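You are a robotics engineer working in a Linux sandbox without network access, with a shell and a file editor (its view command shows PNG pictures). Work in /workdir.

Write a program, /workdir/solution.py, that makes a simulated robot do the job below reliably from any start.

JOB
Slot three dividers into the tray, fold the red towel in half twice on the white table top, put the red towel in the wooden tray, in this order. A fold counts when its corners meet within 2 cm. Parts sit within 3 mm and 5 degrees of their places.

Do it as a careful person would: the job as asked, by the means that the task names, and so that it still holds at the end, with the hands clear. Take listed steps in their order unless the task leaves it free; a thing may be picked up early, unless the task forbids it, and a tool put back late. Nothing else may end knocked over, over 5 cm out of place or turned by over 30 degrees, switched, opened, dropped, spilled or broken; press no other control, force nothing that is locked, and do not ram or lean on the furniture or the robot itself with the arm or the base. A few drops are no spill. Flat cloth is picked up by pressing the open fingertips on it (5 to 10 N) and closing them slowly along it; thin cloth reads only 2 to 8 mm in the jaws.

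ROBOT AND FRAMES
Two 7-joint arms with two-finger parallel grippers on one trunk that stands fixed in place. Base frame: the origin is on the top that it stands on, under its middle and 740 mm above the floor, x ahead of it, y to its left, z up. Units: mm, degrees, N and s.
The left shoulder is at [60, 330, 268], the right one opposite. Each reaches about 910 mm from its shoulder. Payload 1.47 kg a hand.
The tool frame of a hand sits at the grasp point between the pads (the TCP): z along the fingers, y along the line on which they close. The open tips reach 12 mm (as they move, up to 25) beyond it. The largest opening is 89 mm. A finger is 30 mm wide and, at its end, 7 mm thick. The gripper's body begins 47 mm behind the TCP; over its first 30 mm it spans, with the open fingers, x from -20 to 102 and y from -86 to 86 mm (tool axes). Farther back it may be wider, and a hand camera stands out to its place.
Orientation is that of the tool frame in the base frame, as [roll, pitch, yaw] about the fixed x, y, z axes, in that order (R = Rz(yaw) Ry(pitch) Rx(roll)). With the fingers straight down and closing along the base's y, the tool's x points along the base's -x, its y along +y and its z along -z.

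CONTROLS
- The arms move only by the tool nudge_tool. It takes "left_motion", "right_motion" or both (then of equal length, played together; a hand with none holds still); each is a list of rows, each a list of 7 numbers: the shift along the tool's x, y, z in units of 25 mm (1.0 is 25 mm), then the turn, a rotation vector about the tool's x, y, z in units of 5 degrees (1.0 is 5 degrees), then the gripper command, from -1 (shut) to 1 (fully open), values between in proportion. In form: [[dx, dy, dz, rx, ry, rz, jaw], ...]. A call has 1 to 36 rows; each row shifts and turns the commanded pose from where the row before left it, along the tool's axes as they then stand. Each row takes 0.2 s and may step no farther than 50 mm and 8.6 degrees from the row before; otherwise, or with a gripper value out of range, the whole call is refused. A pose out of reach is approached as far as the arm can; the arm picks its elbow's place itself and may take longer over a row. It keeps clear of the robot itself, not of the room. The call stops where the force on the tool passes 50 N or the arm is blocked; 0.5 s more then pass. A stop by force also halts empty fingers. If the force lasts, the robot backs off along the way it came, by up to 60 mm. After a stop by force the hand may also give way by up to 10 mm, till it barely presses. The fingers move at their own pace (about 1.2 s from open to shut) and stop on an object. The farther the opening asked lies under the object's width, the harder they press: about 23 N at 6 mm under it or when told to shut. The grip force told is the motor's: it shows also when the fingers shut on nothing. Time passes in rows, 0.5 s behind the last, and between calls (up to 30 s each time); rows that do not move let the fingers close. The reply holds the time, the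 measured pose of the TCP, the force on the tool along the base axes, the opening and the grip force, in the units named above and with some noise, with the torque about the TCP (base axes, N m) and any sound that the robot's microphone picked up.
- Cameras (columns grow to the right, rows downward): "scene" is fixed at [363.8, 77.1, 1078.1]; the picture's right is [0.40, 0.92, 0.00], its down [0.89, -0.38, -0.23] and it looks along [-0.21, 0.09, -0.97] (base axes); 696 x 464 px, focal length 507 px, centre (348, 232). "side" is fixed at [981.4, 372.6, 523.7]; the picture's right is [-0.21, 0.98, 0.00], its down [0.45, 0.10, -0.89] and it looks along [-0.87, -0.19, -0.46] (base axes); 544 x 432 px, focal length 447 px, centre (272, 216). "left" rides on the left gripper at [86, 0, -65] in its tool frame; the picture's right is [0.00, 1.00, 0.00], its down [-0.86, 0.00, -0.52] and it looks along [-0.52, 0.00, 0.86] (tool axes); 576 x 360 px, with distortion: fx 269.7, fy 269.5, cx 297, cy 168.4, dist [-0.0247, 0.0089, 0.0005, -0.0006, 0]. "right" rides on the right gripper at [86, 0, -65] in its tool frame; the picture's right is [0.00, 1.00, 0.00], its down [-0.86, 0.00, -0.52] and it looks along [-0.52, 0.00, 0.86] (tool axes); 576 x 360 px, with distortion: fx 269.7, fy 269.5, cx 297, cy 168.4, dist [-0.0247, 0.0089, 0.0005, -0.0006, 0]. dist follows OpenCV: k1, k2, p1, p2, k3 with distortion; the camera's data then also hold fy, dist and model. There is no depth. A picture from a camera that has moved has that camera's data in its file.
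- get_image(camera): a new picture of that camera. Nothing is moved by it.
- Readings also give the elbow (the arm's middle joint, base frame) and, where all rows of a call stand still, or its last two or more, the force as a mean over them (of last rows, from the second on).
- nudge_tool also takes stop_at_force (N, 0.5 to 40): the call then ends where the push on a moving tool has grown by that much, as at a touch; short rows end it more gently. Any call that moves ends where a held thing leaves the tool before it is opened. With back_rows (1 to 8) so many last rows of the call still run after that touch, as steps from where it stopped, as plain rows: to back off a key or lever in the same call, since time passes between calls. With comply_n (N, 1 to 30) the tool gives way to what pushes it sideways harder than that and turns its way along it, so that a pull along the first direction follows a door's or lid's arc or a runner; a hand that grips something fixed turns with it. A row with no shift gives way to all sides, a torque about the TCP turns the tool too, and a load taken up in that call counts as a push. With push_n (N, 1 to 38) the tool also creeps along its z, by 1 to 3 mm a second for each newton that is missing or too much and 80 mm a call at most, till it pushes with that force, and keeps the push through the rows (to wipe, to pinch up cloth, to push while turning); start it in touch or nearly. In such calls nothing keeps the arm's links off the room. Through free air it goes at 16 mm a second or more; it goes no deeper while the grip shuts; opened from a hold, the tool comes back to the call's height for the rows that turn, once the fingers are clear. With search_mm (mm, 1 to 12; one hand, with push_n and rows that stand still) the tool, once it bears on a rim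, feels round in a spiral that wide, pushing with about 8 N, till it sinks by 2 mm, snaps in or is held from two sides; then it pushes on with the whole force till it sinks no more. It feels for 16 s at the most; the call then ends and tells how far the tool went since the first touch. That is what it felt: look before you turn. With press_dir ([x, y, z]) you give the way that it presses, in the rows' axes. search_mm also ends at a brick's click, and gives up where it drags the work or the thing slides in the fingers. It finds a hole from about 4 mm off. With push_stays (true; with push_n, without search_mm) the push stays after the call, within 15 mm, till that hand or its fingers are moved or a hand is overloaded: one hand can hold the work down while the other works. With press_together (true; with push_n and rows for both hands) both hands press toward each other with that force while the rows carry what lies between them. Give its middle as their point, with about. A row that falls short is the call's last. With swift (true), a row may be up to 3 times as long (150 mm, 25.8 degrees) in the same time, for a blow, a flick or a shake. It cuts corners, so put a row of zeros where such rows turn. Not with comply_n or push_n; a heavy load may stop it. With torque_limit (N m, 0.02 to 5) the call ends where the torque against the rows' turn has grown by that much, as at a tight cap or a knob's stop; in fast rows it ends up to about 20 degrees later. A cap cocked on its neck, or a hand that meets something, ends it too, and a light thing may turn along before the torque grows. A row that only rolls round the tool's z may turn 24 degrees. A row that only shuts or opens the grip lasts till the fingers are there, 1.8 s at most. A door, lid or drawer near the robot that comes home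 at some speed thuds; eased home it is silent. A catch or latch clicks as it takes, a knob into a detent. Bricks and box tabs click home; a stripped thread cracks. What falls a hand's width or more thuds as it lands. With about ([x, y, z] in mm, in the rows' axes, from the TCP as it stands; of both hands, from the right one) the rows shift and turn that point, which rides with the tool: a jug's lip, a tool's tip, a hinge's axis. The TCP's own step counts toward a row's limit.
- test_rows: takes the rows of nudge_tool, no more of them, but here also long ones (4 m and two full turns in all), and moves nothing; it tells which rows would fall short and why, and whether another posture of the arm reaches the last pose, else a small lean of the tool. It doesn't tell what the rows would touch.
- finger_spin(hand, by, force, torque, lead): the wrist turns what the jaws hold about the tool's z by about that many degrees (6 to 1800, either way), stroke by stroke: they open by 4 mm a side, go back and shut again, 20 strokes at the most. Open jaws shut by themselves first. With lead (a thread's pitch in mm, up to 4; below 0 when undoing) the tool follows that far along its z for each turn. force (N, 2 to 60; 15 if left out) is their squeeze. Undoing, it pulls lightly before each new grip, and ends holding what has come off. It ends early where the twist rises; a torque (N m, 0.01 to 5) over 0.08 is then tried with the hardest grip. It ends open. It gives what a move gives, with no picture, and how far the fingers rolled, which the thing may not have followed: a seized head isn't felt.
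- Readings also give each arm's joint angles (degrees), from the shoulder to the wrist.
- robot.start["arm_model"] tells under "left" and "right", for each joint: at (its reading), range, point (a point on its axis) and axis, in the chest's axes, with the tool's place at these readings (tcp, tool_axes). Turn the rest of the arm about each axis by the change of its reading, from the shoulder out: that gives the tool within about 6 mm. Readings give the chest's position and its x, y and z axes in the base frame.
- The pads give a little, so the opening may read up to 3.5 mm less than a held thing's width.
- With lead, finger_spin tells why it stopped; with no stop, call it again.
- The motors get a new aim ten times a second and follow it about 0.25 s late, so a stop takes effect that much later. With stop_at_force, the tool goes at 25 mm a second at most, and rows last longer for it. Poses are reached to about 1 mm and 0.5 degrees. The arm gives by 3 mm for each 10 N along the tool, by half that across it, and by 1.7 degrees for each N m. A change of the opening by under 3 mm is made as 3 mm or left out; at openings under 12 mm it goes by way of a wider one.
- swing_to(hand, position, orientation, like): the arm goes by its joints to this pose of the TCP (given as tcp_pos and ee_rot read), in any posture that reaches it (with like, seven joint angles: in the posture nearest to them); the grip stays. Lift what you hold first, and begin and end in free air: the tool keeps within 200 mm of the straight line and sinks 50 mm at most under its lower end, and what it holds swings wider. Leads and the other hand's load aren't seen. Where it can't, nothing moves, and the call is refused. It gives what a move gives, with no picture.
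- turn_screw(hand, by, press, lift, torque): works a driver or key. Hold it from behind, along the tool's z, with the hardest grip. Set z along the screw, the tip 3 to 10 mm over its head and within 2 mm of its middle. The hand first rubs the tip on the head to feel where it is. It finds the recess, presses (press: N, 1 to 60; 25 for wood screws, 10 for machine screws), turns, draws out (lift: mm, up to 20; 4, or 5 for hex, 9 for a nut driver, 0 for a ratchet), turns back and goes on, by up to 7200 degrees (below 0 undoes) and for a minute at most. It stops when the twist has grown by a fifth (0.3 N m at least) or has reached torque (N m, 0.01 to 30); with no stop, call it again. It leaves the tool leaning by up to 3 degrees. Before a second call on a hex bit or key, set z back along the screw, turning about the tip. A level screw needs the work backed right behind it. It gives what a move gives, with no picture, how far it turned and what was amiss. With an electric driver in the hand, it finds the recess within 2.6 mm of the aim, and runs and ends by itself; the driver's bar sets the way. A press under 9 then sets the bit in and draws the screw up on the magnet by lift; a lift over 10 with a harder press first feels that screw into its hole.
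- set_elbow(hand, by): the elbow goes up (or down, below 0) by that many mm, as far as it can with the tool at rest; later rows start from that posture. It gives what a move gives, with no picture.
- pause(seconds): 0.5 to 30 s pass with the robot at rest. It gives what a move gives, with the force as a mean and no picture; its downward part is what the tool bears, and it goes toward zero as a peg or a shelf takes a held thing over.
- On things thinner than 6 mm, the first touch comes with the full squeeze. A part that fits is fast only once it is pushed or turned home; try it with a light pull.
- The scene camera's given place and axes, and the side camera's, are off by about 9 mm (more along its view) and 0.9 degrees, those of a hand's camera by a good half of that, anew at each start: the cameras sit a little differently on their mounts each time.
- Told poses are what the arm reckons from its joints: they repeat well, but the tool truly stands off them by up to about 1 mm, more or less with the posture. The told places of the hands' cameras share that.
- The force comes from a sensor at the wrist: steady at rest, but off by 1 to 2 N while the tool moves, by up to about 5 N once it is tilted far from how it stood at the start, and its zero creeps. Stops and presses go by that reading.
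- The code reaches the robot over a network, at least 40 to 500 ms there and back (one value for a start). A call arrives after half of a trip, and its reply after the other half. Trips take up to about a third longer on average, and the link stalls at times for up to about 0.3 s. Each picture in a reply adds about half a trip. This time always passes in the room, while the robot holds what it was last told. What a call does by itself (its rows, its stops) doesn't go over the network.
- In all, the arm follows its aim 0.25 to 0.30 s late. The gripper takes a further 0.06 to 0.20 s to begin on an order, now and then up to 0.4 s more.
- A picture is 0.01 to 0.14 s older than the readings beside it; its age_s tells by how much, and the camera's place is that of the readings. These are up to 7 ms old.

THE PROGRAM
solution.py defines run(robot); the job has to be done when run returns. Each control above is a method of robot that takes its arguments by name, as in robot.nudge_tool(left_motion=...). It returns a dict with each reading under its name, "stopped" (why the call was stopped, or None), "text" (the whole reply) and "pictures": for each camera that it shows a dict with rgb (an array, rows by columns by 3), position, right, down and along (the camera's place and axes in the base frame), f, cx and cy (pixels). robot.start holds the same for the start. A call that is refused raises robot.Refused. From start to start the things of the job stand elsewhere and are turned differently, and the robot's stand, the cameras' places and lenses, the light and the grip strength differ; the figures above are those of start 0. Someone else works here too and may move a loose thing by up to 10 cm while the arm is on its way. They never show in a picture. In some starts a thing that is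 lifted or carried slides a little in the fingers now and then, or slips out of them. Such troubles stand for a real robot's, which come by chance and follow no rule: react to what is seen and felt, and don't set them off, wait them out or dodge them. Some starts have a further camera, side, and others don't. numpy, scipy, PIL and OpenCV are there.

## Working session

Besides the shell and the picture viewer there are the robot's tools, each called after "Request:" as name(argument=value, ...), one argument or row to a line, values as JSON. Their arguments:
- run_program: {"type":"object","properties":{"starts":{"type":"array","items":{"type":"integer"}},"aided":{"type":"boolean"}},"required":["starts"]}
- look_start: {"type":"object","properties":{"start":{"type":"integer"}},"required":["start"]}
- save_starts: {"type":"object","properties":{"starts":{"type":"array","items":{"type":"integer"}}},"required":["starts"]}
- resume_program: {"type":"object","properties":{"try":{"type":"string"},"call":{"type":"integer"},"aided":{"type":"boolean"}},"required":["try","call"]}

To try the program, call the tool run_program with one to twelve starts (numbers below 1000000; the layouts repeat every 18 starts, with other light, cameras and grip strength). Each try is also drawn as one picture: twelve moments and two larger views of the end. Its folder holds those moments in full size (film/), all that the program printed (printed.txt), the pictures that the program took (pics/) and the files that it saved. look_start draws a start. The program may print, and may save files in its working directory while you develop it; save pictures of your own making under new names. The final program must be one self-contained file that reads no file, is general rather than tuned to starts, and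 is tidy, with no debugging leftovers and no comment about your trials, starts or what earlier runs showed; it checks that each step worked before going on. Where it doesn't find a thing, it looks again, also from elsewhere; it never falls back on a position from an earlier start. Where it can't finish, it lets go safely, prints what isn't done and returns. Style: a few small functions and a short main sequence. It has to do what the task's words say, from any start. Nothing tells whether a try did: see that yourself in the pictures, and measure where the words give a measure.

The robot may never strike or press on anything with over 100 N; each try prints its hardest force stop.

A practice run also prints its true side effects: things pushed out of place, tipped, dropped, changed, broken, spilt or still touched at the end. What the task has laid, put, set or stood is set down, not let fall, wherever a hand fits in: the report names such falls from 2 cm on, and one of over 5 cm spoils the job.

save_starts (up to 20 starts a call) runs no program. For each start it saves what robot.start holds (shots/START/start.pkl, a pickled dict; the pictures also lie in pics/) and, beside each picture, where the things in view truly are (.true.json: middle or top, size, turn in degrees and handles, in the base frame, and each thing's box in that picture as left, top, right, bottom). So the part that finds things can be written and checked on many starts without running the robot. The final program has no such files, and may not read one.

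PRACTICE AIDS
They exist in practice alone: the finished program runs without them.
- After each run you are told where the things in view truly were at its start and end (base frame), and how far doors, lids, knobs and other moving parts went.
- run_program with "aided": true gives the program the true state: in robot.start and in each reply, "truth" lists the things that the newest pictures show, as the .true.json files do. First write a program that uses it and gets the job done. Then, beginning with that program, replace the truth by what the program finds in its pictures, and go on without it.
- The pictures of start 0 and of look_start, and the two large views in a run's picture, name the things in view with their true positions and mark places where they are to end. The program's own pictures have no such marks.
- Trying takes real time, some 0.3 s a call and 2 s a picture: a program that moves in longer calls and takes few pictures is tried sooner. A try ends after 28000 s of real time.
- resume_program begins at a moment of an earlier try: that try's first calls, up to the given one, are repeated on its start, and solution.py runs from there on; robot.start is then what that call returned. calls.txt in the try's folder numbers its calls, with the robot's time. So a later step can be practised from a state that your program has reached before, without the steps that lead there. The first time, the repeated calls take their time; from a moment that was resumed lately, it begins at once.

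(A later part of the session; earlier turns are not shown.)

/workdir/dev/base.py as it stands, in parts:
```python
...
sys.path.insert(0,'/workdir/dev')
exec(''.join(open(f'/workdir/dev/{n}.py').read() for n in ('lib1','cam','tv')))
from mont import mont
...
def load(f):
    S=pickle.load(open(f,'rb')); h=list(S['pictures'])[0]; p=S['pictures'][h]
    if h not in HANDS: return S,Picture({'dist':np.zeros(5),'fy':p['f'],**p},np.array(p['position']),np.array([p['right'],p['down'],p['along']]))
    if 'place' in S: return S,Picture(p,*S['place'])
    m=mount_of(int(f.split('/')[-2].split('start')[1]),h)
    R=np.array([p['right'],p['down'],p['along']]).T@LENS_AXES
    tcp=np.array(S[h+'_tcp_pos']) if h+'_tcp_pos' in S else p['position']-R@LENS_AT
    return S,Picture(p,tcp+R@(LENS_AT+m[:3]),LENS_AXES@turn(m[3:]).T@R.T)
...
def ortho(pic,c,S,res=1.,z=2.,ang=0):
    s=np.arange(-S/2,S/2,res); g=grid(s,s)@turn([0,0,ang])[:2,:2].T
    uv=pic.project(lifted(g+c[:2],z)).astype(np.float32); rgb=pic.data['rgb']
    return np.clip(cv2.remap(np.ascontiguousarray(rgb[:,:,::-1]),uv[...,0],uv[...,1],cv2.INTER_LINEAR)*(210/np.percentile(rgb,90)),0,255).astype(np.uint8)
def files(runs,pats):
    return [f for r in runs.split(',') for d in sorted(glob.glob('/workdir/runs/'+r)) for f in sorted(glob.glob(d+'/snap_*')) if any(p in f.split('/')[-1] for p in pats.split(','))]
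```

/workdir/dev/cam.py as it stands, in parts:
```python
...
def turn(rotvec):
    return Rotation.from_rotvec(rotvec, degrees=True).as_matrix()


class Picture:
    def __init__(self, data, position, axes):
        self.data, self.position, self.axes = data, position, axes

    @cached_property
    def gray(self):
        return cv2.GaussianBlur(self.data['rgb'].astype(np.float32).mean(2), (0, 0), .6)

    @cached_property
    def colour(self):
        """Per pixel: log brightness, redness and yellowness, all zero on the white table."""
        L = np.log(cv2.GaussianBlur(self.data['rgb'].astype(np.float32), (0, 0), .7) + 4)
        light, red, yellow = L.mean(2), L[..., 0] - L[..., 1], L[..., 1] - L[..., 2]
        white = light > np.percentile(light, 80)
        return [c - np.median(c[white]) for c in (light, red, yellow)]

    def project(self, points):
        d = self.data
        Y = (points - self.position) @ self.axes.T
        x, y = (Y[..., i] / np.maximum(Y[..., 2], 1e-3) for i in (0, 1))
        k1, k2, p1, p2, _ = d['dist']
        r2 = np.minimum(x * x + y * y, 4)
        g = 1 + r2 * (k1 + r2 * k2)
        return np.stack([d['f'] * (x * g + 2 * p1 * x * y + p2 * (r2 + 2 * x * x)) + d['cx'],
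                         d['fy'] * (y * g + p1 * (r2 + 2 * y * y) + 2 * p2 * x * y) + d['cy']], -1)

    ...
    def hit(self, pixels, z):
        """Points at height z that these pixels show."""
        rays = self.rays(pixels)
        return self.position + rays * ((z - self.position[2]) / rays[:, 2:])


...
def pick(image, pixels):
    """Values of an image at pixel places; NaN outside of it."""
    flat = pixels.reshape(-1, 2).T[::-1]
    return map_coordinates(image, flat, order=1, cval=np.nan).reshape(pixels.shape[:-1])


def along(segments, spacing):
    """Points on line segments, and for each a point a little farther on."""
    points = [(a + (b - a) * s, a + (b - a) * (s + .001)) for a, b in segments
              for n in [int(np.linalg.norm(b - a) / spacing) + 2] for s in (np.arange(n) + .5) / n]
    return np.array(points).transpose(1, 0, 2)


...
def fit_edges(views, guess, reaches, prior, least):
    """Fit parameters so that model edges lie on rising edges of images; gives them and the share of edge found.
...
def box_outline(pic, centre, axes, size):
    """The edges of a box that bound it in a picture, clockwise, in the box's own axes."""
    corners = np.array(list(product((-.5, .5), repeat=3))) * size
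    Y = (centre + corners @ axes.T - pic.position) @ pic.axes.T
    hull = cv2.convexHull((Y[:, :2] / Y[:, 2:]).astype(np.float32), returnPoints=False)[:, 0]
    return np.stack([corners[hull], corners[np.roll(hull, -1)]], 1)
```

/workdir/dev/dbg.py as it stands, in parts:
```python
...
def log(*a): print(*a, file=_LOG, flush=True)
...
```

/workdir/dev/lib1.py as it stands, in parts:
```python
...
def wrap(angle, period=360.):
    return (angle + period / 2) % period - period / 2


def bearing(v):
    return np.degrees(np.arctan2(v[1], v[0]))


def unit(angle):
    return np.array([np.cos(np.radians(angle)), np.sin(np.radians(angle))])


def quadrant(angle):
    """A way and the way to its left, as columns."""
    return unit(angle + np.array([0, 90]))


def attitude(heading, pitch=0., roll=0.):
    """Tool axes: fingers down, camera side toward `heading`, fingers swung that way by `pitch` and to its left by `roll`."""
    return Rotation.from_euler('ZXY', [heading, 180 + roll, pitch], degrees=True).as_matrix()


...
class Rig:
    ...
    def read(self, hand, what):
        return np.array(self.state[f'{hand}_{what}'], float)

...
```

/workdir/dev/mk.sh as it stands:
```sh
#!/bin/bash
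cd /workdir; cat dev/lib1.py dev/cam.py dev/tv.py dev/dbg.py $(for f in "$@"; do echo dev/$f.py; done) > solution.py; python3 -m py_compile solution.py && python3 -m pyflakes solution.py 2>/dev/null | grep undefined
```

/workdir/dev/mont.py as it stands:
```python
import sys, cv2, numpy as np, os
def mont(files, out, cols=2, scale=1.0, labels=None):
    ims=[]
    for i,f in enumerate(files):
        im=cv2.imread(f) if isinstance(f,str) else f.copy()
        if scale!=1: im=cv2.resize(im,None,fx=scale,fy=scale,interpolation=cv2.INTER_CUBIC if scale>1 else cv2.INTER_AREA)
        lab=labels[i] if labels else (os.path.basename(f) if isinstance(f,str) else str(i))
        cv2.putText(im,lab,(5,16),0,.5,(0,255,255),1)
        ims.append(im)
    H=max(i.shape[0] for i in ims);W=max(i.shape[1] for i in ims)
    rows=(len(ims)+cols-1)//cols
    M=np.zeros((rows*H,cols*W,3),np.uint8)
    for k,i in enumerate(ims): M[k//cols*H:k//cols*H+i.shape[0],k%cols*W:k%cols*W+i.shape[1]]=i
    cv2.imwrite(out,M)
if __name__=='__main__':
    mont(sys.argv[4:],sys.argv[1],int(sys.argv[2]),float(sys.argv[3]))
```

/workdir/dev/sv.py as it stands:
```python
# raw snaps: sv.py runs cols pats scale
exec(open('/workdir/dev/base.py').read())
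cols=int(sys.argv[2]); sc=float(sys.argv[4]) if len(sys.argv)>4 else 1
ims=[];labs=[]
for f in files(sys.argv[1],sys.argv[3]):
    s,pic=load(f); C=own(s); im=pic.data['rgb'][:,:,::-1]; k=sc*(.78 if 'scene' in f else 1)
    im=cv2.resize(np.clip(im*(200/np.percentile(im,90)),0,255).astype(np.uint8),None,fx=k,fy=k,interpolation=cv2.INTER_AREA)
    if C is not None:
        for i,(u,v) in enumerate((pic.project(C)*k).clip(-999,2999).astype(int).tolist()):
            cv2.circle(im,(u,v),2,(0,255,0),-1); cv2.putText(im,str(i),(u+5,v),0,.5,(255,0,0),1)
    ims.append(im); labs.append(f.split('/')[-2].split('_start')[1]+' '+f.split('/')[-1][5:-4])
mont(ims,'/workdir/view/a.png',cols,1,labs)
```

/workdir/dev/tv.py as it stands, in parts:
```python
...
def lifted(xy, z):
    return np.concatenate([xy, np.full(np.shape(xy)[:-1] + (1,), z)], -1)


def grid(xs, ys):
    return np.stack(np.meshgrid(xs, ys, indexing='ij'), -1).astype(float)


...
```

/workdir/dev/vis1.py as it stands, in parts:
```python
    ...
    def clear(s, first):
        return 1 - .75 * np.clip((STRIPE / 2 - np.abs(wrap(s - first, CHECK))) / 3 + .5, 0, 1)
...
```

```bash
cd /workdir; cat dev/t6.py dev/t5.py; ls runs/006_start0 runs/007_start0 2>/dev/null | head -60 | tr '\n' ' '
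```

```text
__name__='x'
exec(open('/workdir/dev/t4.py').read())
V=[]
for run in sorted(glob.glob('runs/00[67]_*')):
    st=int(run.split('start')[1]); S0=pickle.load(open(f'shots/{st}/start.pkl','rb'))
    fs=sorted(glob.glob(run+'/snap_*'))
    T=[t for f in fs for t in pickle.load(open(f,'rb')).get('truth',[]) if t['name']=='wooden tray' and 'centre' in t][0]
    h='left' if T['centre'][1]>0 else 'right'
    m,share=find_mount([S0['pictures'][h],pickle.load(open([f for f in fs if h+'_survey' in f][0],'rb'))['pictures'][h]])
    for f in fs:
        if h not in f or not any(k in f for k in ('survey','_tray','slot0')): continue
        S=pickle.load(open(f,'rb'))
        if h+'_tcp_pos' not in S: S[h+'_tcp_pos']=S['pictures'][h]['position']-np.array([S['pictures'][h][k] for k in ('right','down','along')]).T@LENS_AXES@LENS_AT
        V.append((run,f,S,h,m,np.r_[T['centre'][:2],20.]))
def model(v):
    run,f,S,h,m,c=v
    E=along(box_outline(mk(S,h,m),c,np.eye(3),[376,216,40]),6)/[376,216,40]
    return lambda q: mk(S,h,m+q[:6]).project(c+[0,0,q[8]/2]+E*([376,216,40]+q[6:9]))
views=[(np.log(mk(*v[2:5]).gray+5)*40,model(v)) for v in V]
for prior in ([1,50,1,50,1,50,.1,.1,50],[1,50,1,50,1,50,50,50,50],[50,50,50,50,50,50,.1,.1,50]):
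    q,sh=fit_edges(views,np.zeros(9),(2.5,1.5),np.array(prior),4); print(q,sh)
    out=[]
    for v,(im,_) in zip(V,views):
        run,f,S,h,m,c=v; pic=mk(S,h,m+q[:6]); size=[376,216,40]+q[6:9]
        E=along(box_outline(pic,c,np.eye(3),size),4)
        p,s=fit_edges([(im,lambda p: pic.project(c+np.r_[p[:2],0]+E@turn([0,0,p[2]]).T))],np.zeros(3),(2.5,1.5),0,4)
        out.append(np.r_[p,s])
    out=np.array(out)
    for k in ('survey','_tray','slot0'):
      for h in HANDS:
        sel=[k in v[1] and v[3]==h for v in V]; print('  ',k,h,out[sel].mean(0),out[sel].std(0))
__name__='x'
exec(open('/workdir/dev/t4.py').read())
sys.path.insert(0,'dev'); from mont import mont
ims=[]
for run,pat in (('007_start2','right_survey'),('007_start2','done'),('007_start0','left_survey'),('006_start0','_tray')):
    st=int(run.split('start')[1]); S0=pickle.load(open(f'shots/{st}/start.pkl','rb'))
    f=[f for f in glob.glob('runs/'+run+'/snap*') if pat in f][0]; S=pickle.load(open(f,'rb')); h=list(S['pictures'])[0]
    m,_=find_mount([S0['pictures'][h]]); pic=mk(S,h,m); T=[t for g in [f]+sorted(glob.glob('runs/'+run+'/snap*')) for t in pickle.load(open(g,'rb'))['truth'] if t['name']=='wooden tray' and 'centre' in t][0]; print(T)
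    q=np.r_[T['centre'][:2],wrap(T['yaw']-90,180)]
    E=along(box_outline(pic,np.r_[q[:2],20],turn([0,0,q[2]]),[376,216,40]),4)
    im=cv2.resize(S['pictures'][h]['rgb'][:,:,::-1],None,fx=1.6,fy=1.6)
    for u in (pic.project(np.r_[q[:2],20]+E[0]@turn([0,0,q[2]]).T)+.5)*1.6-.5: cv2.circle(im,tuple(u.round().astype(int).tolist()),1,(0,255,0),-1)
    ims.append(im)
mont(ims,'view/a.png',2)
runs/006_start0: calls.txt film film.png log.txt pics printed.txt snap_001_left_survey.pkl snap_002_right_survey.pkl snap_003_right_towel.pkl snap_004_left_tray.pkl snap_005_left_block.pkl solution.py  runs/007_start0: calls.txt film film.png log.txt pics printed.txt snap_001_left_survey.pkl snap_002_right_survey.pkl snap_003_left_fingers.pkl snap_004_right_fingers.pkl snap_005_left_div0.pkl snap_006_left_held0.pkl snap_007_left_slot0.pkl snap_008_left_hover0.pkl snap_009_left_div1.pkl snap_010_left_held1.pkl snap_011_left_slot1.pkl snap_012_left_hover1.pkl snap_013_left_div2.pkl snap_014_left_held2.pkl snap_015_left_slot2.pkl snap_016_left_hover2.pkl snap_017_left_done.pkl solution.py 
```

```bash
cd /workdir; sed -n '/^def run/,$p' runs/009_start14/solution.py; cat runs/007_start0/log.txt | cut -c1-200 | head -40; python3 dev/sv.py 007_start0,007_start2 4 survey,div0,held0,slot0,hover0,done 0.75
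```

```text
def run(robot):
    g = Rig(robot)
    D = things(g, 'tray divider'); near, far = 'right', 'left'
    for h in HANDS:
        g.swing(h, g.view_pose(h, SHOULDER[h] + [340, 0], 520, 0, 10))
    g.grip({near: 26, far: 26})
    g.swing(near, [150, 50, 90, 23, 0]); show(g)
    def test(p, h, z):
        P, R = g.read(near, 'tcp_pos'), g.axes(near); rows = []
        for q in ([150, 50, z], [*p[:2], z]):
            Q = attitude(h); q = np.array(q)
            rows.append(np.r_[R.T @ (q - P) / 25, Rotation.from_matrix(R.T @ Q).as_rotvec(degrees=True) / 5, -.45].tolist()); P, R = q, Q
        return robot.test_rows(right_motion=rows)['text'][28:130]
    for az, r, z, j1 in ((10, 470, 440, 45), (10, 470, 440, 80), (10, 470, 440, 130), (-45, 260, 540, 45)):
        pose = np.array([*(SHOULDER[far] + r * unit(az)), z, az, 0]); q = g.posture(far, pose); log(q)
        q[2] = q[0] - j1; q[0] = j1
        try: g.call('swing_to', hand=far, position=pose[:3].tolist(), orientation=Rotation.from_matrix(attitude(*pose[3:])).as_euler('xyz', degrees=True).tolist(), like=q.tolist())
        except robot.Refused as e: log(e)
        show(g)
        for z in (50, 85, 140):
            log(z, test(D[0]['centre'], 23, z))
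 t 5.7 | left [326.9 330.2 440.7   0.   10.1] F[0.0, 0.1, -0.2] w88.8 q[-7, -44, 3, 120, 3, 93, -3] | right [ 326.4 -330.1  440.2    0.1   10. ] F[-0.1, 0.2, -0.3] w88.8 q[0, -44, 0, 120, 0, 93, 0] 
 t 8.6 | left [387.3 330.5 180.5   0.2  29.7] F[-0.1, 0.2, -0.8] w88.8 q[-3, -47, 6, 174, 9, 22, -6] | right [ 388.5 -330.6  180.8    0.    30. ] F[-0.2, -0.3, -0.2] w88.8 q[0, -46, 0, 175, 0, 21, 0] 
view t 15.0 | left [265.1 -99.3 164.1  -2.2  25.3] F[0.0, -0.2, -0.1] w88.8 q[-21, -28, 90, 131, 7, 38, 64] | right [ 326.1 -330.4  441.3   -0.4   10. ] F[-0.1, 0.0, -0.1] w88.8 q[0, -44, 0, 120, 0, 9
down t 18.6 | left [282.6 -99.3  54.6  -2.   -0.3] F[-0.3, 0.1, 0.0] w25.6 q[-66, -29, 127, 123, 35, 43, 35] | right [ 326.1 -330.3  441.3   -0.4   10. ] F[0.0, 0.0, -0.2] w88.8 q[0, -44, 0, 120, 0, 9
grip t 20.2 | left [282.5 -99.4  54.2  -2.   -0.3] F[-0.4, -0.2, -0.1] w6.0 q[-66, -29, 127, 123, 35, 42, 35] | right [ 326.1 -330.3  441.3   -0.4   10. ] F[-0.1, 0.1, -0.2] w88.8 q[0, -44, 0, 120, 0,
[{'name': 'tray divider', 'centre': [279.0, -180.0, 30.0], 'size': [198.0, 6.0, 48.0], 'yaw': 178.0, 'tilt': 0, 'foot_top_z': [6.0, 54.0]}, {'name': 'tray divider', 'centre': [281.0, -140.0, 30.0], 's
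view t 29.9 | left [162.5 550.2 164.3  77.6  21.5] F[0.0, 0.1, -0.7] w6.0 q[-76, -75, 22, 181, 22, 53, 1] | right [ 326.1 -330.4  441.3   -0.4   10. ] F[-0.3, -0.1, -0.1] w88.8 q[0, -44, 0, 120, 0, 93
hover t 31.9 | left [ 76.1 550.3 104.6  89.9  -0.1] F[-0.2, 0.2, -0.5] w6.0 q[-97, -44, 14, 174, 13, 50, -5] | right [ 326.  -330.3  441.2   -0.4   10. ] F[0.0, 0.2, -0.4] w88.8 q[0, -44, 0, 120, 0, 9
hover t 32.9 | left [ 77.8 549.5  95.4  89.8   0.2] F[-0.3, 0.0, -0.1] w6.0 q[-96, -43, 15, 175, 14, 47, -5] | right [ 326.1 -330.4  441.3   -0.4   10. ] F[-0.1, 0.0, -0.4] w88.8 q[0, -44, 0, 120, 0, 
[{'name': 'tray divider', 'centre': [279.0, -180.0, 30.0], 'size': [198.0, 6.0, 48.0], 'yaw': 178.0, 'tilt': 0, 'foot_top_z': [6.0, 54.0]}, {'name': 'tray divider', 'centre': [281.0, -140.0, 30.0], 's
in t 34.6 | left [ 77.7 549.8  94.2  89.8  -0.1] F[-0.6, 0.0, 0.6] w6.0 q[-96, -42, 15, 175, 14, 47, -5] | right [ 326.1 -330.3  441.3   -0.4   10. ] F[0.1, 0.0, -0.4] w88.8 q[0, -44, 0, 120, 0, 93, 0
[-0.03, -0.02, -0.05]
[{'name': 'tray divider', 'centre': [279.0, -180.0, 30.0], 'size': [198.0, 6.0, 48.0], 'yaw': 178.0, 'tilt': 0, 'foot_top_z': [6.0, 54.0]}, {'name': 'tray divider', 'centre': [281.0, -140.0, 30.0], 's
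view t 44.8 | left [ 262.8 -140.8  165.1   -1.9   25.4] F[0.2, 0.0, 0.0] w88.8 q[-29, -45, 95, 122, 31, 46, 49] | right [ 326.1 -330.3  441.3   -0.4   10. ] F[0.1, 0.2, -0.3] w88.8 q[0, -44, 0, 120, 0
down t 48.2 | left [ 281.5 -138.8   54.5   -1.8    0. ] F[-0.2, -0.1, 0.1] w25.6 q[-61, -42, 120, 113, 46, 52, 32] | right [ 326.1 -330.3  441.3   -0.4   10. ] F[0.1, 0.0, -0.1] w88.8 q[0, -44, 0, 120
grip t 49.8 | left [ 281.5 -138.9   54.5   -1.9   -0. ] F[-0.2, -0.6, 0.2] w6.0 q[-61, -42, 120, 113, 46, 52, 31] | right [ 326.1 -330.3  441.3   -0.4   10. ] F[0.2, 0.0, -0.2] w88.8 q[0, -44, 0, 120,
[{'name': 'tray divider', 'centre': [279.0, -179.0, 30.0], 'size': [198.0, 6.0, 48.0], 'yaw': 178.0, 'tilt': 0, 'foot_top_z': [6.0, 54.0]}, {'name': 'tray divider', 'centre': [281.0, -139.0, 30.0], 's
view t 59.5 | left [174.9 541.9 166.9  80.7  22.3] F[0.1, 0.1, -0.8] w6.0 q[-70, -76, 23, 181, 19, 53, 12] | right [ 326.1 -330.3  441.3   -0.4   10. ] F[0.1, 0.0, -0.2] w88.8 q[0, -44, 0, 120, 0, 93,
hover t 61.5 | left [111.9 549.8 104.3  89.9   0.1] F[0.2, 0.0, -0.2] w6.0 q[-88, -43, 15, 173, 13, 49, 3] | right [ 326.1 -330.3  441.2   -0.4   10. ] F[0.2, 0.0, -0.3] w88.8 q[0, -44, 0, 120, 0, 93,
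hover t 62.5 | left [112.  550.5  96.6  90.   -0. ] F[-1.5, -0.4, 3.5] w6.0 q[-88, -41, 15, 174, 13, 47, 4] | right [ 326.1 -330.4  441.3   -0.4   10. ] F[0.0, 0.1, -0.1] w88.8 q[0, -44, 0, 120, 0, 93
[{'name': 'tray divider', 'centre': [279.0, -179.0, 30.0], 'size': [198.0, 6.0, 48.0], 'yaw': 178.0, 'tilt': 0, 'foot_top_z': [6.0, 54.0]}, {'name': 'tray divider', 'centre': [112.0, 547.0, 62.0], 'si
in t 64.1 | left [111.6 550.6  95.8  90.1  -0. ] F[-0.7, 0.2, -0.5] w6.0 q[-88, -41, 15, 174, 13, 46, 4] | right [ 326.1 -330.3  441.3   -0.4   10. ] F[0.2, 0.0, -0.2] w88.8 q[0, -44, 0, 120, 0, 93, 0
[-0.05, 0.01, 0.04]
[{'name': 'tray divider', 'centre': [279.0, -179.0, 30.0], 'size': [198.0, 6.0, 48.0], 'yaw': 178.0, 'tilt': 0, 'foot_top_z': [6.0, 54.0]}, {'name': 'tray divider', 'centre': [111.0, 547.0, 62.0], 'si
view t 74.5 | left [ 262.4 -179.4  165.9   -2.4   24.9] F[0.0, 0.1, -0.2] w88.8 q[-37, -41, 103, 114, 23, 46, 56] | right [ 326.1 -330.3  441.3   -0.4   10. ] F[0.0, 0.0, -0.2] w88.8 q[0, -44, 0, 120,
down t 78.0 | left [ 280.1 -179.6   54.7   -2.     0.1] F[-0.2, 0.0, 0.0] w25.6 q[-68, -43, 127, 105, 42, 53, 37] | right [ 326.1 -330.3  441.3   -0.4   10. ] F[0.2, 0.1, -0.2] w88.8 q[0, -44, 0, 120,
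grip t 79.7 | left [ 280.  -179.7   54.9   -2.    -0.4] F[-0.1, 0.1, 0.0] w6.0 q[-68, -43, 127, 104, 43, 54, 37] | right [ 326.1 -330.3  441.3   -0.4   10. ] F[0.2, 0.1, -0.2] w88.8 q[0, -44, 0, 120, 
[{'name': 'tray divider', 'centre': [279.0, -179.0, 30.0], 'size': [198.0, 6.0, 48.0], 'yaw': 178.0, 'tilt': 0, 'foot_top_z': [6.0, 54.0]}, {'name': 'tray divider', 'centre': [110.0, 550.0, 46.0], 'si
view t 89.4 | left [191.7 536.1 164.2  83.1  23. ] F[-0.3, 0.2, -0.3] w0.0 q[-64, -73, 25, 180, 16, 51, 22] | right [ 326.1 -330.3  441.3   -0.4   10. ] F[0.1, 0.1, -0.3] w88.8 q[0, -44, 0, 120, 0, 93
hover t 91.4 | left [146.2 550.  105.2  90.   -0.1] F[-0.1, 0.2, 0.1] w0.0 q[-80, -39, 14, 171, 12, 47, 12] | right [ 326.  -330.3  441.2   -0.4   10. ] F[0.2, 0.1, -0.2] w88.8 q[0, -44, 0, 120, 0, 93
hover t 92.4 | left [147.7 550.1  95.2  89.9  -0. ] F[-0.1, 0.1, 0.0] w0.0 q[-80, -37, 15, 172, 13, 44, 12] | right [ 326.1 -330.4  441.3   -0.4   10. ] F[0.1, -0.1, -0.4] w88.8 q[0, -44, 0, 120, 0, 9
[{'name': 'tray divider', 'centre': [253.0, 593.0, 30.0], 'size': [198.0, 6.0, 48.0], 'yaw': -121.0, 'tilt': 84, 'foot_top_z': [6.0, 55.0]}, {'name': 'tray divider', 'centre': [110.0, 550.0, 46.0], 's
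in t 96.8 | left [147.9 550.5  50.6  89.9  -0. ] F[-0.3, 0.1, 0.1] w0.0 q[-80, -25, 16, 175, 13, 30, 12] | right [ 326.1 -330.3  441.3   -0.4   10. ] F[0.3, 0.1, -0.2] w88.8 q[0, -44, 0, 120, 0, 93, 0
[-0.01, -0.04, 0.01]
[{'name': 'tray divider', 'centre': [253.0, 593.0, 30.0], 'size': [198.0, 6.0, 48.0], 'yaw': -121.0, 'tilt': 84, 'foot_top_z': [6.0, 55.0]}, {'name': 'tray divider', 'centre': [110.0, 550.0, 46.0], 's
```

View /workdir/view/a.png

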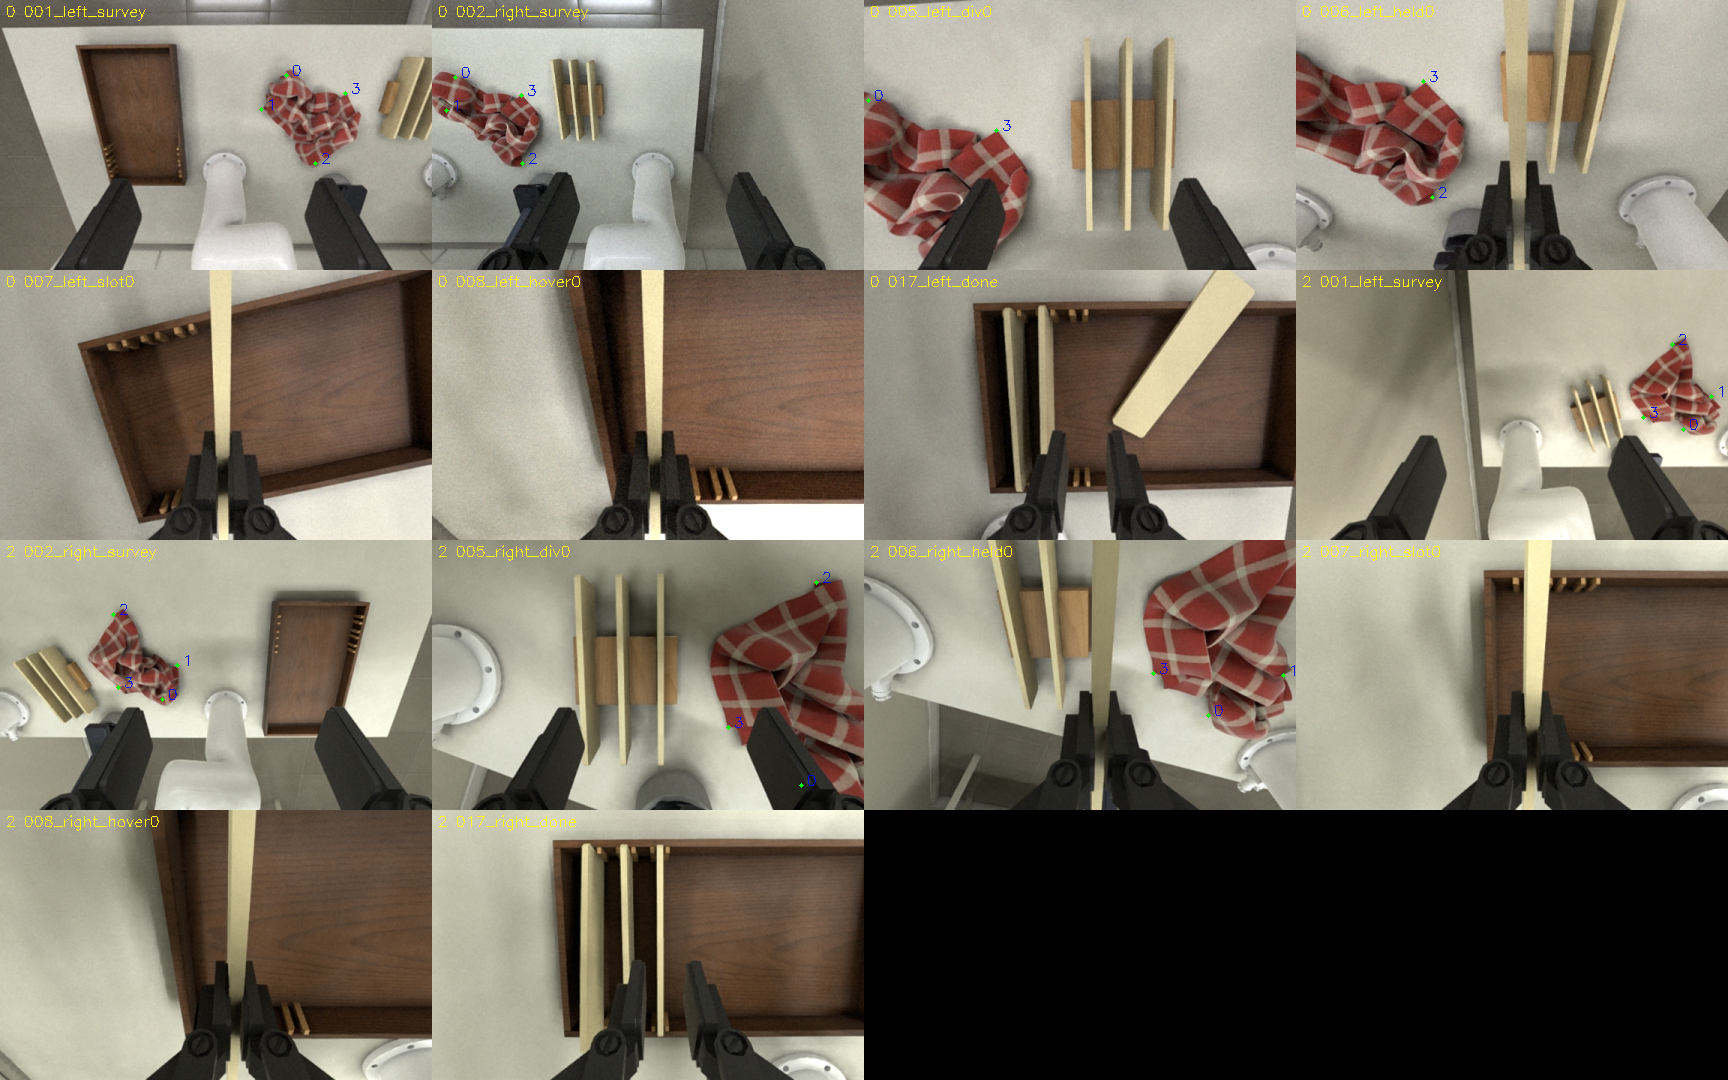

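```bash
cd /workdir; cat > dev/t11.py <<'E'
exec(open('/workdir/dev/base.py').read())
ims=[];labs=[]
for f in files('006_start0,006_start2,006_start13','_tray')+files('007_start2,007_start0','done,div0,held0'):
    S,pic=load(f); L,R,Y=pic.colour
    if 'tray' in f:
        T=[t for t in S['truth'] if t['name']=='wooden tray' and 'centre' in t][0]; c=np.array(T['centre'][:2]); e=-1 if c[1]>0 else 1
        ims.append(ortho(pic,c+[112*e,0],240,.6,40)); labs.append(f[-25:]+str(pic.position))
        print(f,pic.position, [np.percentile(pick(I,pic.project(lifted(c+grid(np.arange(-170,170,5),np.arange(-100,100,5)),40))),[2,50,98]).round(2).tolist() for I in (L,R,Y)], [float(I[330,60:120].mean().round(2)) for I in (L,R,Y)])
    else:
        ims.append(cv2.cvtColor(np.clip(128+400*(Y-R),0,255).astype(np.uint8),cv2.COLOR_GRAY2BGR)); labs.append(f[-25:])
mont(ims,'view/a.png',3,1,labs)
E
python3 dev/t11.py
```

```text
/workdir/runs/006_start0/snap_004_left_tray.pkl [283.3 551.1 410.7] [[nan, nan, nan], [nan, nan, nan], [nan, nan, nan]] [-0.8100000023841858, 0.0, 0.0]
/workdir/runs/006_start2/snap_004_right_tray.pkl [ 240.3 -543.8  412.9] [[nan, nan, nan], [nan, nan, nan], [nan, nan, nan]] [-0.6600000262260437, 0.019999999552965164, 0.05999999865889549]
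/workdir/runs/006_start13/snap_004_left_tray.pkl [282.7 556.3 417.3] [[nan, nan, nan], [nan, nan, nan], [nan, nan, nan]] [-0.5199999809265137, 0.019999999552965164, 0.05000000074505806]
```

View /workdir/view/a.png

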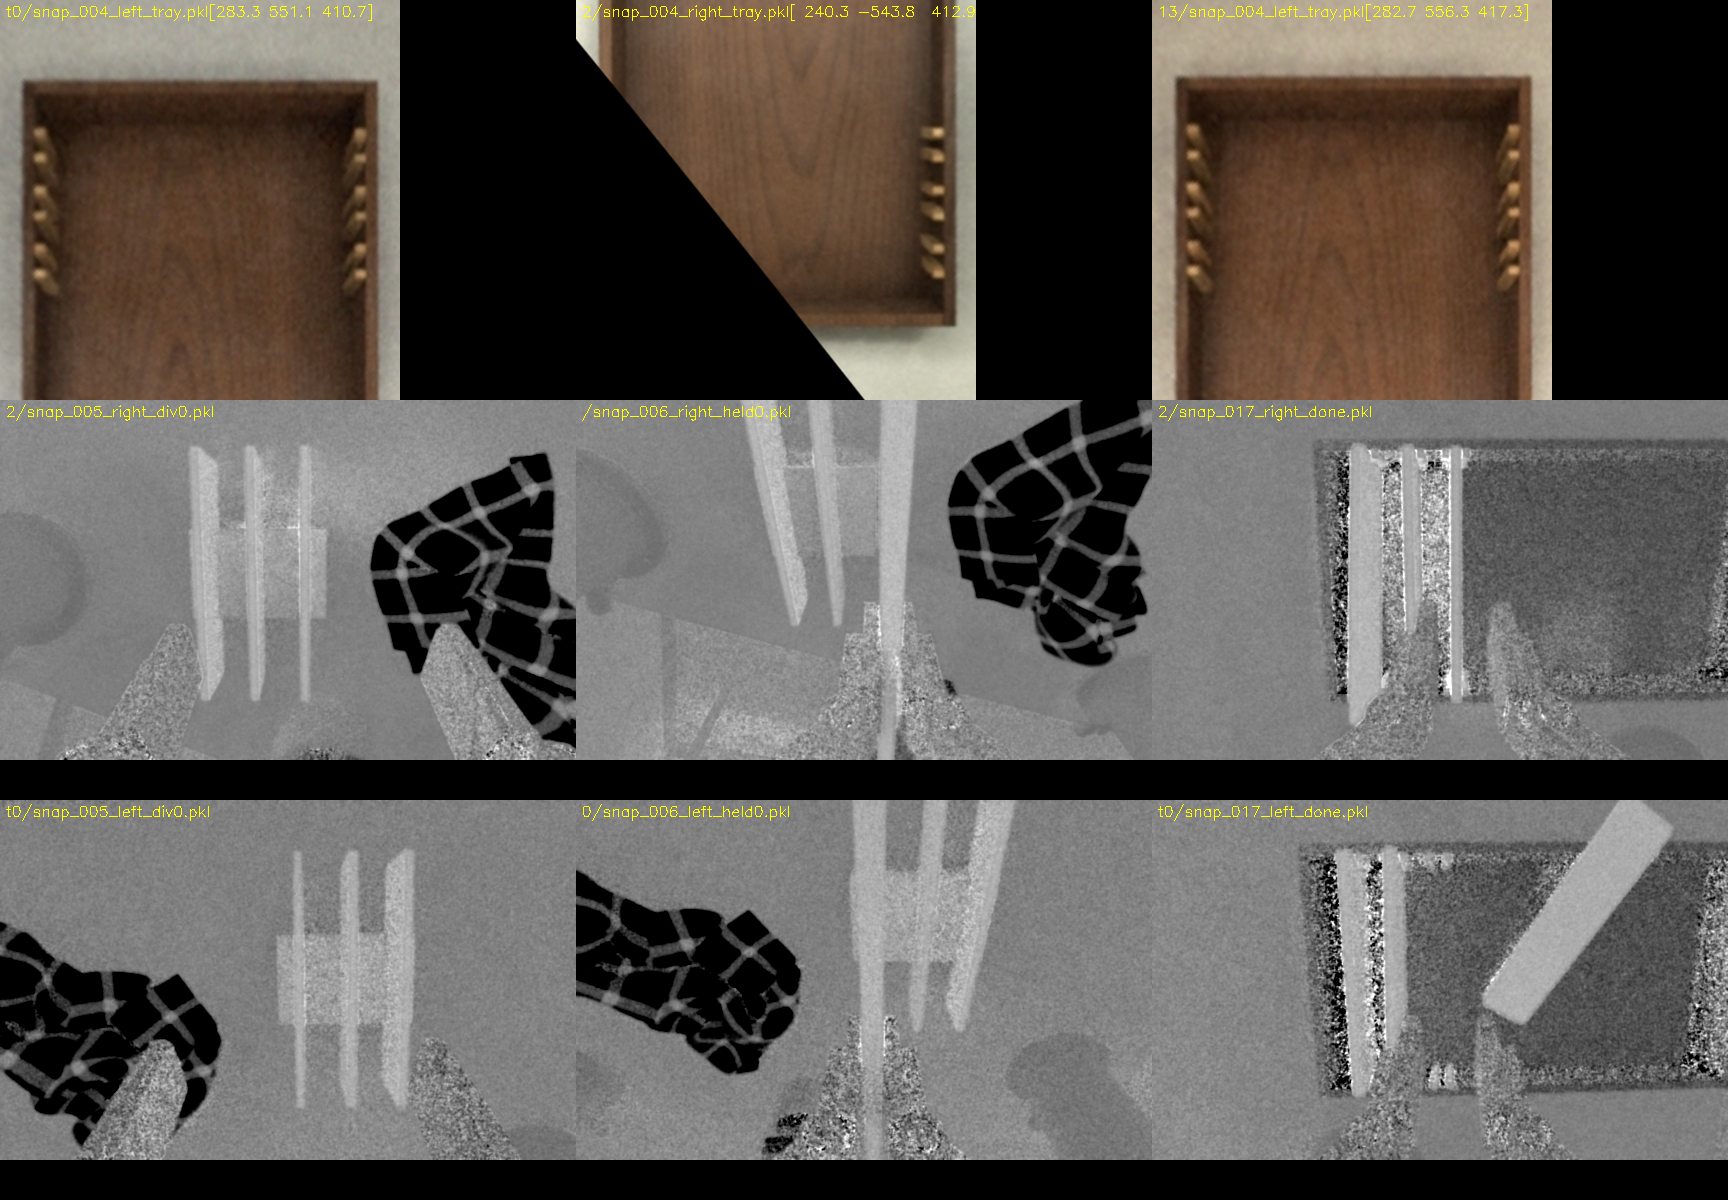

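```bash
cd /workdir; python3 - <<'E'
import re
s=open('dev/cam.py').read()
s=s.replace('''    def project(self, points):''','''    @cached_property
    def pale(self):
        """Per pixel: about 1 on the dividers' pale wood and 0 on all else."""
        light, red, yellow = self.colour
        return np.maximum((yellow - 1.5 * red) * np.exp(light) / .15, -.2)

    @cached_property
    def brown(self):
        light, red, _ = self.colour
        return np.float32((light < -.45) & (np.abs(cv2.blur(red, (3, 3)) - .36) < .24))

    def project(self, points):''')
open('dev/cam.py','w').write(s)
E
cat > dev/dv.py <<'E'


# ---------------------------------------------------------------- seeing the tray and the dividers
TRAY, DIVIDER = np.array([376., 216., 40.]), np.array([198., 6., 48.])
SLOTS = (147.5, 112.5, 77.5)                          # from the tray's middle
Tray = namedtuple('Tray', 'middle heading')           # the heading leads toward the slots
Divider = namedtuple('Divider', 'middle axes share')  # axes: length, thickness and height, as of a tool that holds its faces


def best_patch(pic, image, z, spot, reach, sizes, pull=0.):
    """Contrast, middle and heading of the level rectangle round `spot` that stands out most; `pull` favours near ones."""
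    s = np.arange(-reach, reach + 1, 2.)
    plan = np.float32(np.nan_to_num(pick(image, pic.project(lifted(spot + grid(s, s), z))), nan=.3))
    found, far = [], pull * np.linalg.norm(grid(s, s), axis=-1)
    for heading in range(-90, 90, 2):
        turned = cv2.warpAffine(plan, cv2.getRotationMatrix2D((reach / 2, reach / 2), -heading, 1), plan.shape)
        for size in sizes:
            cells = np.int32(size)[::-1] // 4 * 2 + 1
            inner, outer = (cv2.boxFilter(turned, -1, n, normalize=False) for n in (cells, cells + 10))
            contrast = inner / cells.prod() - (outer - inner) / ((cells + 10).prod() - cells.prod())
            i, j = np.unravel_index(np.argmax(contrast - far), far.shape)
            found.append((contrast[i, j] - far[i, j], contrast[i, j], spot + quadrant(heading) @ s[[i, j]], heading))
    return max(found, key=lambda patch: patch[0])[1:]


def see_tray(pic, known=None):
    """The tray in a picture, or None. Its slots lie at the end with the pale ribs, or at the same end as known."""
    spot = known.middle if known else pic.hit([[297, 168]], 40)[0, :2]
    contrast, middle, heading = best_patch(pic, pic.brown, 40, spot, 380 if known else 520, [TRAY[:2]])
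    log('tray', contrast, middle, heading) #D
    if contrast < .4:
        return None
    outline = along(box_outline(pic, np.r_[middle, 20], turn([0, 0, heading]), TRAY), 3)
    q, share = fit_edges([(pic.gray, lambda q: pic.project(np.r_[q[:2], 20] + outline @ turn([0, 0, q[2]]).T))],
                         np.r_[middle, heading], (5, 2.5, 1.5), .05, 4)
    log('rim', np.round(q, 2).tolist(), share) #D
    if known:
        return Tray(q[:2], known.heading + wrap(q[2] - known.heading, 180))
    ribs = grid(np.arange(66, 160, 2), [-95, -92, 92, 95])
    ends = {heading: np.nanstd(pick(pic.colour[0], pic.project(lifted(q[:2] + ribs @ quadrant(heading).T, 38))), axis=0)
            for heading in (q[2], q[2] + 180)}
    log('ribs', *[np.round(e, 2).tolist() for e in ends.values()]) #D
    return Tray(q[:2], max(ends, key=lambda heading: np.nanmean(ends[heading])))


def fit_divider(pics, middle, axes, reaches, prior):
    """Refine a divider's place on its outline; `prior` holds it back in shift and turn along its own axes."""
    def model(pic):
        outline = along(box_outline(pic, middle, axes, DIVIDER), 2)
        return lambda q: pic.project(middle + (q[:3] + outline @ turn(q[3:]).T) @ axes.T)

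    for reach in reaches:
        q, share = fit_edges([(-pic.pale, model(pic)) for pic in pics], np.zeros(6), [reach], np.array(prior), .06)
        middle, axes = middle + axes @ q[:3], axes @ turn(q[3:])
    return Divider(middle, axes, share)


def in_slot(tray, slot, side):
    """A divider as it sits in a slot, its length pointing away from the robot."""
    heading = 90 * side + wrap(tray.heading, 180)
    return Divider(np.r_[tray.middle + slot * unit(tray.heading), 30], attitude(heading), 1.)


def is_seated(pic, place):
    seen = fit_divider([pic], place.middle, place.axes, (4, 2), [.5, .1, .1, 9, .5, .1])
    log('seated', seen.middle - place.middle, Rotation.from_matrix(place.axes.T @ seen.axes).as_rotvec(degrees=True), seen.share) #D
    return seen.share > .5 and np.linalg.norm(seen.middle - place.middle) < 5


def spot_divider(pic, spot, reach, seated):
    """Rough middle and heading of a divider near `spot` that isn't one of the seated ones, or None."""
    image = np.clip(pic.pale / .6, 0, 1)
    for middle, axes, _ in seated:
        corners = middle + box_outline(pic, middle, axes, DIVIDER + 6)[:, 0] @ axes.T
        cv2.fillConvexPoly(image, np.int32(pic.project(corners)), 0)
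    contrast, middle, heading = best_patch(pic, image, 30, spot, reach, list(product((196, 216), (8, 20, 34, 48))), .001)
    log('spot', contrast, middle, heading) #D
    return (middle, heading) if contrast > .4 else None


def held_divider(pic, tcp, axes):
    """The divider in the fingers, from its edges and the front end that the hand's own camera sees."""
    x = np.arange(10, 88, .5)
    strip = pick(pic.pale, pic.project(tcp + lifted(grid(x, [-1, 0, 1]), 49) @ axes.T)).mean(1)
    end = x[np.argmax(np.cumsum(np.clip(np.nan_to_num(strip), 0, .6) - .25))]
    return fit_divider([pic], tcp + axes @ [end - 99, 0, 25], axes, (8, 4, 2), [.02, .1, .1, 1, .1, .1])
E
sed -i "s/('lib1','cam','tv')))/('lib1','cam','tv','dv')))\nLOG=[]\ndef log(*a): LOG.append(' '.join(map(str,a)))/" dev/base.py
cat > dev/t11.py <<'E'
exec(open('/workdir/dev/base.py').read())
for f in files(sys.argv[1],sys.argv[2]):
    S,pic=load(f); LOG.clear(); t=time.time()
    D=[np.r_[t['centre'],wrap(t['yaw'],180)] for t in S['truth'] if t['name']=='tray divider']
    out=''
    if 'survey' in f or 'tray' in f: T=see_tray(pic); out=str(T and np.round(T.heading))
    if 'survey' in f or 'div' in f or 'block' in f:
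        r=spot_divider(pic,pic.position[:2]-[100*('survey' in f),0],400 if 'survey' in f else 240,[])
        if r and D:
            d=min(D,key=lambda d:np.linalg.norm(d[:2]-r[0])); out+=f' err {r[0]-d[:2]} {r[1]-d[3]}'
            if 'survey' not in f:
                F=fit_divider([pic],np.r_[r[0],30],attitude(r[1]),(8,4,2),[.05,.05,.1,9,1,.05]); d=min(D,key=lambda d:np.linalg.norm(d[:2]-F.middle[:2]))
                out+=f' fit {F.middle-d[:3]} {bearing(F.axes[:,0])-d[3]:.1f} {F.share:.2f}'
    import re
    print(f.split('_start')[1].replace('/snap_',' ')[:-4], re.sub(r'(\.\d\d)\d+',r'\1',' | '.join(LOG)), out, '%.1fs'%(time.time()-t))
E
python3 dev/t11.py '007_start[0123],007_start14' survey,div0,div2
```

```text
0 001_left_survey tray 0.95 [223.6 543.4] 0 | rim [222.4, 547.89, -0.02] 0.53 | ribs [0.02, 0.03, 0.05, 0.05] [0.38, 0.28, 0.12, 0.21] | spot 0.04 [298.2 332.7] 20 180.0 1.4s
0 002_right_survey tray 0.27 [246.1 137.3] 88 | spot 0.50 [ 278.4 -177.3] -2 None err [-1.6  2.7] 0.0 1.3s
0 005_left_div0 spot 0.62 [ 287.1 -143.4] -2  err [ 6.1 -3.4] 0.0 fit [ 5.  -2.8  6.8] 1.2 0.48 0.3s
0 013_left_div2 spot 0.55 [ 284.6 -180.6] -2  err [ 5.6 -1.6] 0.0 fit [ 1.1 -0.5 -4.6] 0.1 0.48 0.3s
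1 001_left_survey tray 0.25 [ 226.7 -150.3] -90 | spot 0.47 [244.6 165.6] -14 None err [ 2.6 -3.4] 1.0 1.3s
1 002_right_survey tray 0.87 [ 184.6 -545.8] 0 | rim [187.07, -549.2, 0.33] 0.54 | ribs [0.56, 0.5, 0.14, 0.21] [0.25, 0.25, 0.15, 0.11] | spot 0.02 [ 298.8 -327.8] 64 0.0 1.4s
1 005_right_div0 spot 0.55 [235.4 174.7] -14  err [-6.6  5.7] 1.0 fit [-1.3  1.5 13.2] 0.3 0.43 0.3s
1 013_right_div2 spot 0.51 [259.4 206.4] -14  err [ 7.4 -0.6] 1.0 fit [ 5.6 -1.2  1.9] 0.0 0.53 0.4s
2 001_left_survey tray 0.19 [ 216.5 -134.4] 72 | spot 0.53 [138.8 158.5] 22 None err [ 2.8 -1.5] 0.0 1.4s
2 002_right_survey tray 0.90 [ 181.1 -545.5] 0 | rim [186.88, -548.41, 0.1] 0.48 | ribs [0.66, 0.56, 0.09, 0.21] [0.18, 0.17, 0.12, 0.11] | spot 0.02 [ 297.3 -326.9] 24 0.0 1.4s
2 005_right_div0 spot 0.61 [148. 125.] 22  err [-3.  2.] 0.0 fit [ 0.1  2.2 -5.3] 0.4 0.56 0.3s
2 013_right_div2 spot 0.60 [130.5 167.6] 22  err [-6.5  7.6] 0.0 fit [-5.2  1.6  3.2] -0.1 0.63 0.4s
3 001_left_survey tray 0.91 [223.3 546.2] 0 | rim [223.13, 549.4, 0.16] 0.52 | ribs [0.01, 0.02, 0.03, 0.03] [0.37, 0.25, 0.12, 0.20] | spot 0.01 [298.  330.7] 66 180.0 1.3s
3 002_right_survey tray 0.24 [257.1  69. ] 56 | spot 0.59 [ 269.4 -217.6] -12 None err [2.4 2.4] 0.0 1.3s
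3 005_left_div0 spot 0.61 [ 281.6 -182.9] -12  err [ 6.6 -1.9] 0.0 fit [ 9.5 -1.8  8.3] -0.1 0.78 0.3s
3 013_left_div2 spot 0.60 [ 264.8 -260.5] -12  err [ 6.8 -1.5] 0.0 fit [ 8.6 -1.5  5.8] -0.0 0.69 0.3s
14 001_left_survey tray 0.19 [183.1 -59.8] 38 | spot 0.42 [118.3 147.5] 24 None err [11.3  1.5] 1.0 1.2s
14 002_right_survey tray 0.90 [ 181.2 -544.7] 0 | rim [182.77, -547.76, 0.59] 0.56 | ribs [0.52, 0.5, 0.15, 0.25] [0.23, 0.23, 0.10, 0.09] | spot 0.01 [ 300.7 -332.4] -74 1.0 1.5s
14 005_right_div0 spot 0.55 [ 89.  182.8] 22  err [-3.  -0.2] -1.0 fit [ 0.7  0.5 -5.5] 0.1 0.66 0.3s
14 013_right_div2 spot 0.47 [111.3 195.3] 22  err [19.3 12.3] -1.0 fit [-26.7  -5.  -23.9] -0.0 0.63 0.3s
```

```bash
cd /workdir; cat > dev/t12.py <<'E'
exec(open('/workdir/dev/base.py').read())
ims=[];labs=[]
def draw(im,pic,D,col,k=2):
    E=along(box_outline(pic,D.middle,D.axes,DIVIDER),6)[0]
    for u in (pic.project(D.middle+E@D.axes.T)+.5)*k-.5: cv2.circle(im,tuple(u.round().astype(int).tolist()),1,col,-1)
for f in files(sys.argv[1],sys.argv[2]):
    S,pic=load(f)
    D=[np.r_[t['centre'],wrap(t['yaw'],180)] for t in S['truth'] if t['name']=='tray divider']
    r=spot_divider(pic,pic.position[:2],240,[])
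    F=fit_divider([pic],np.r_[r[0],30],attitude(r[1]),(8,4,2),[.05,.05,.1,9,1,.05]); d=min(D,key=lambda d:np.linalg.norm(d[:2]-F.middle[:2]))
    for src in (cv2.cvtColor(np.clip(40+150*pic.pale,0,255).astype(np.uint8),cv2.COLOR_GRAY2BGR),pic.data['rgb'][:,:,::-1]):
        im=cv2.resize(src,None,fx=2,fy=2)
        draw(im,pic,F,(0,0,255)); draw(im,pic,Divider(d[:3],attitude(d[3]),1),(0,255,0))
        ims.append(im[40:680,340:800]); labs.append(f[-30:])
mont(ims,'view/a.png',4,1,labs)
E
python3 dev/t12.py '007_start[0123]' div0
```

```text
(no output)
```

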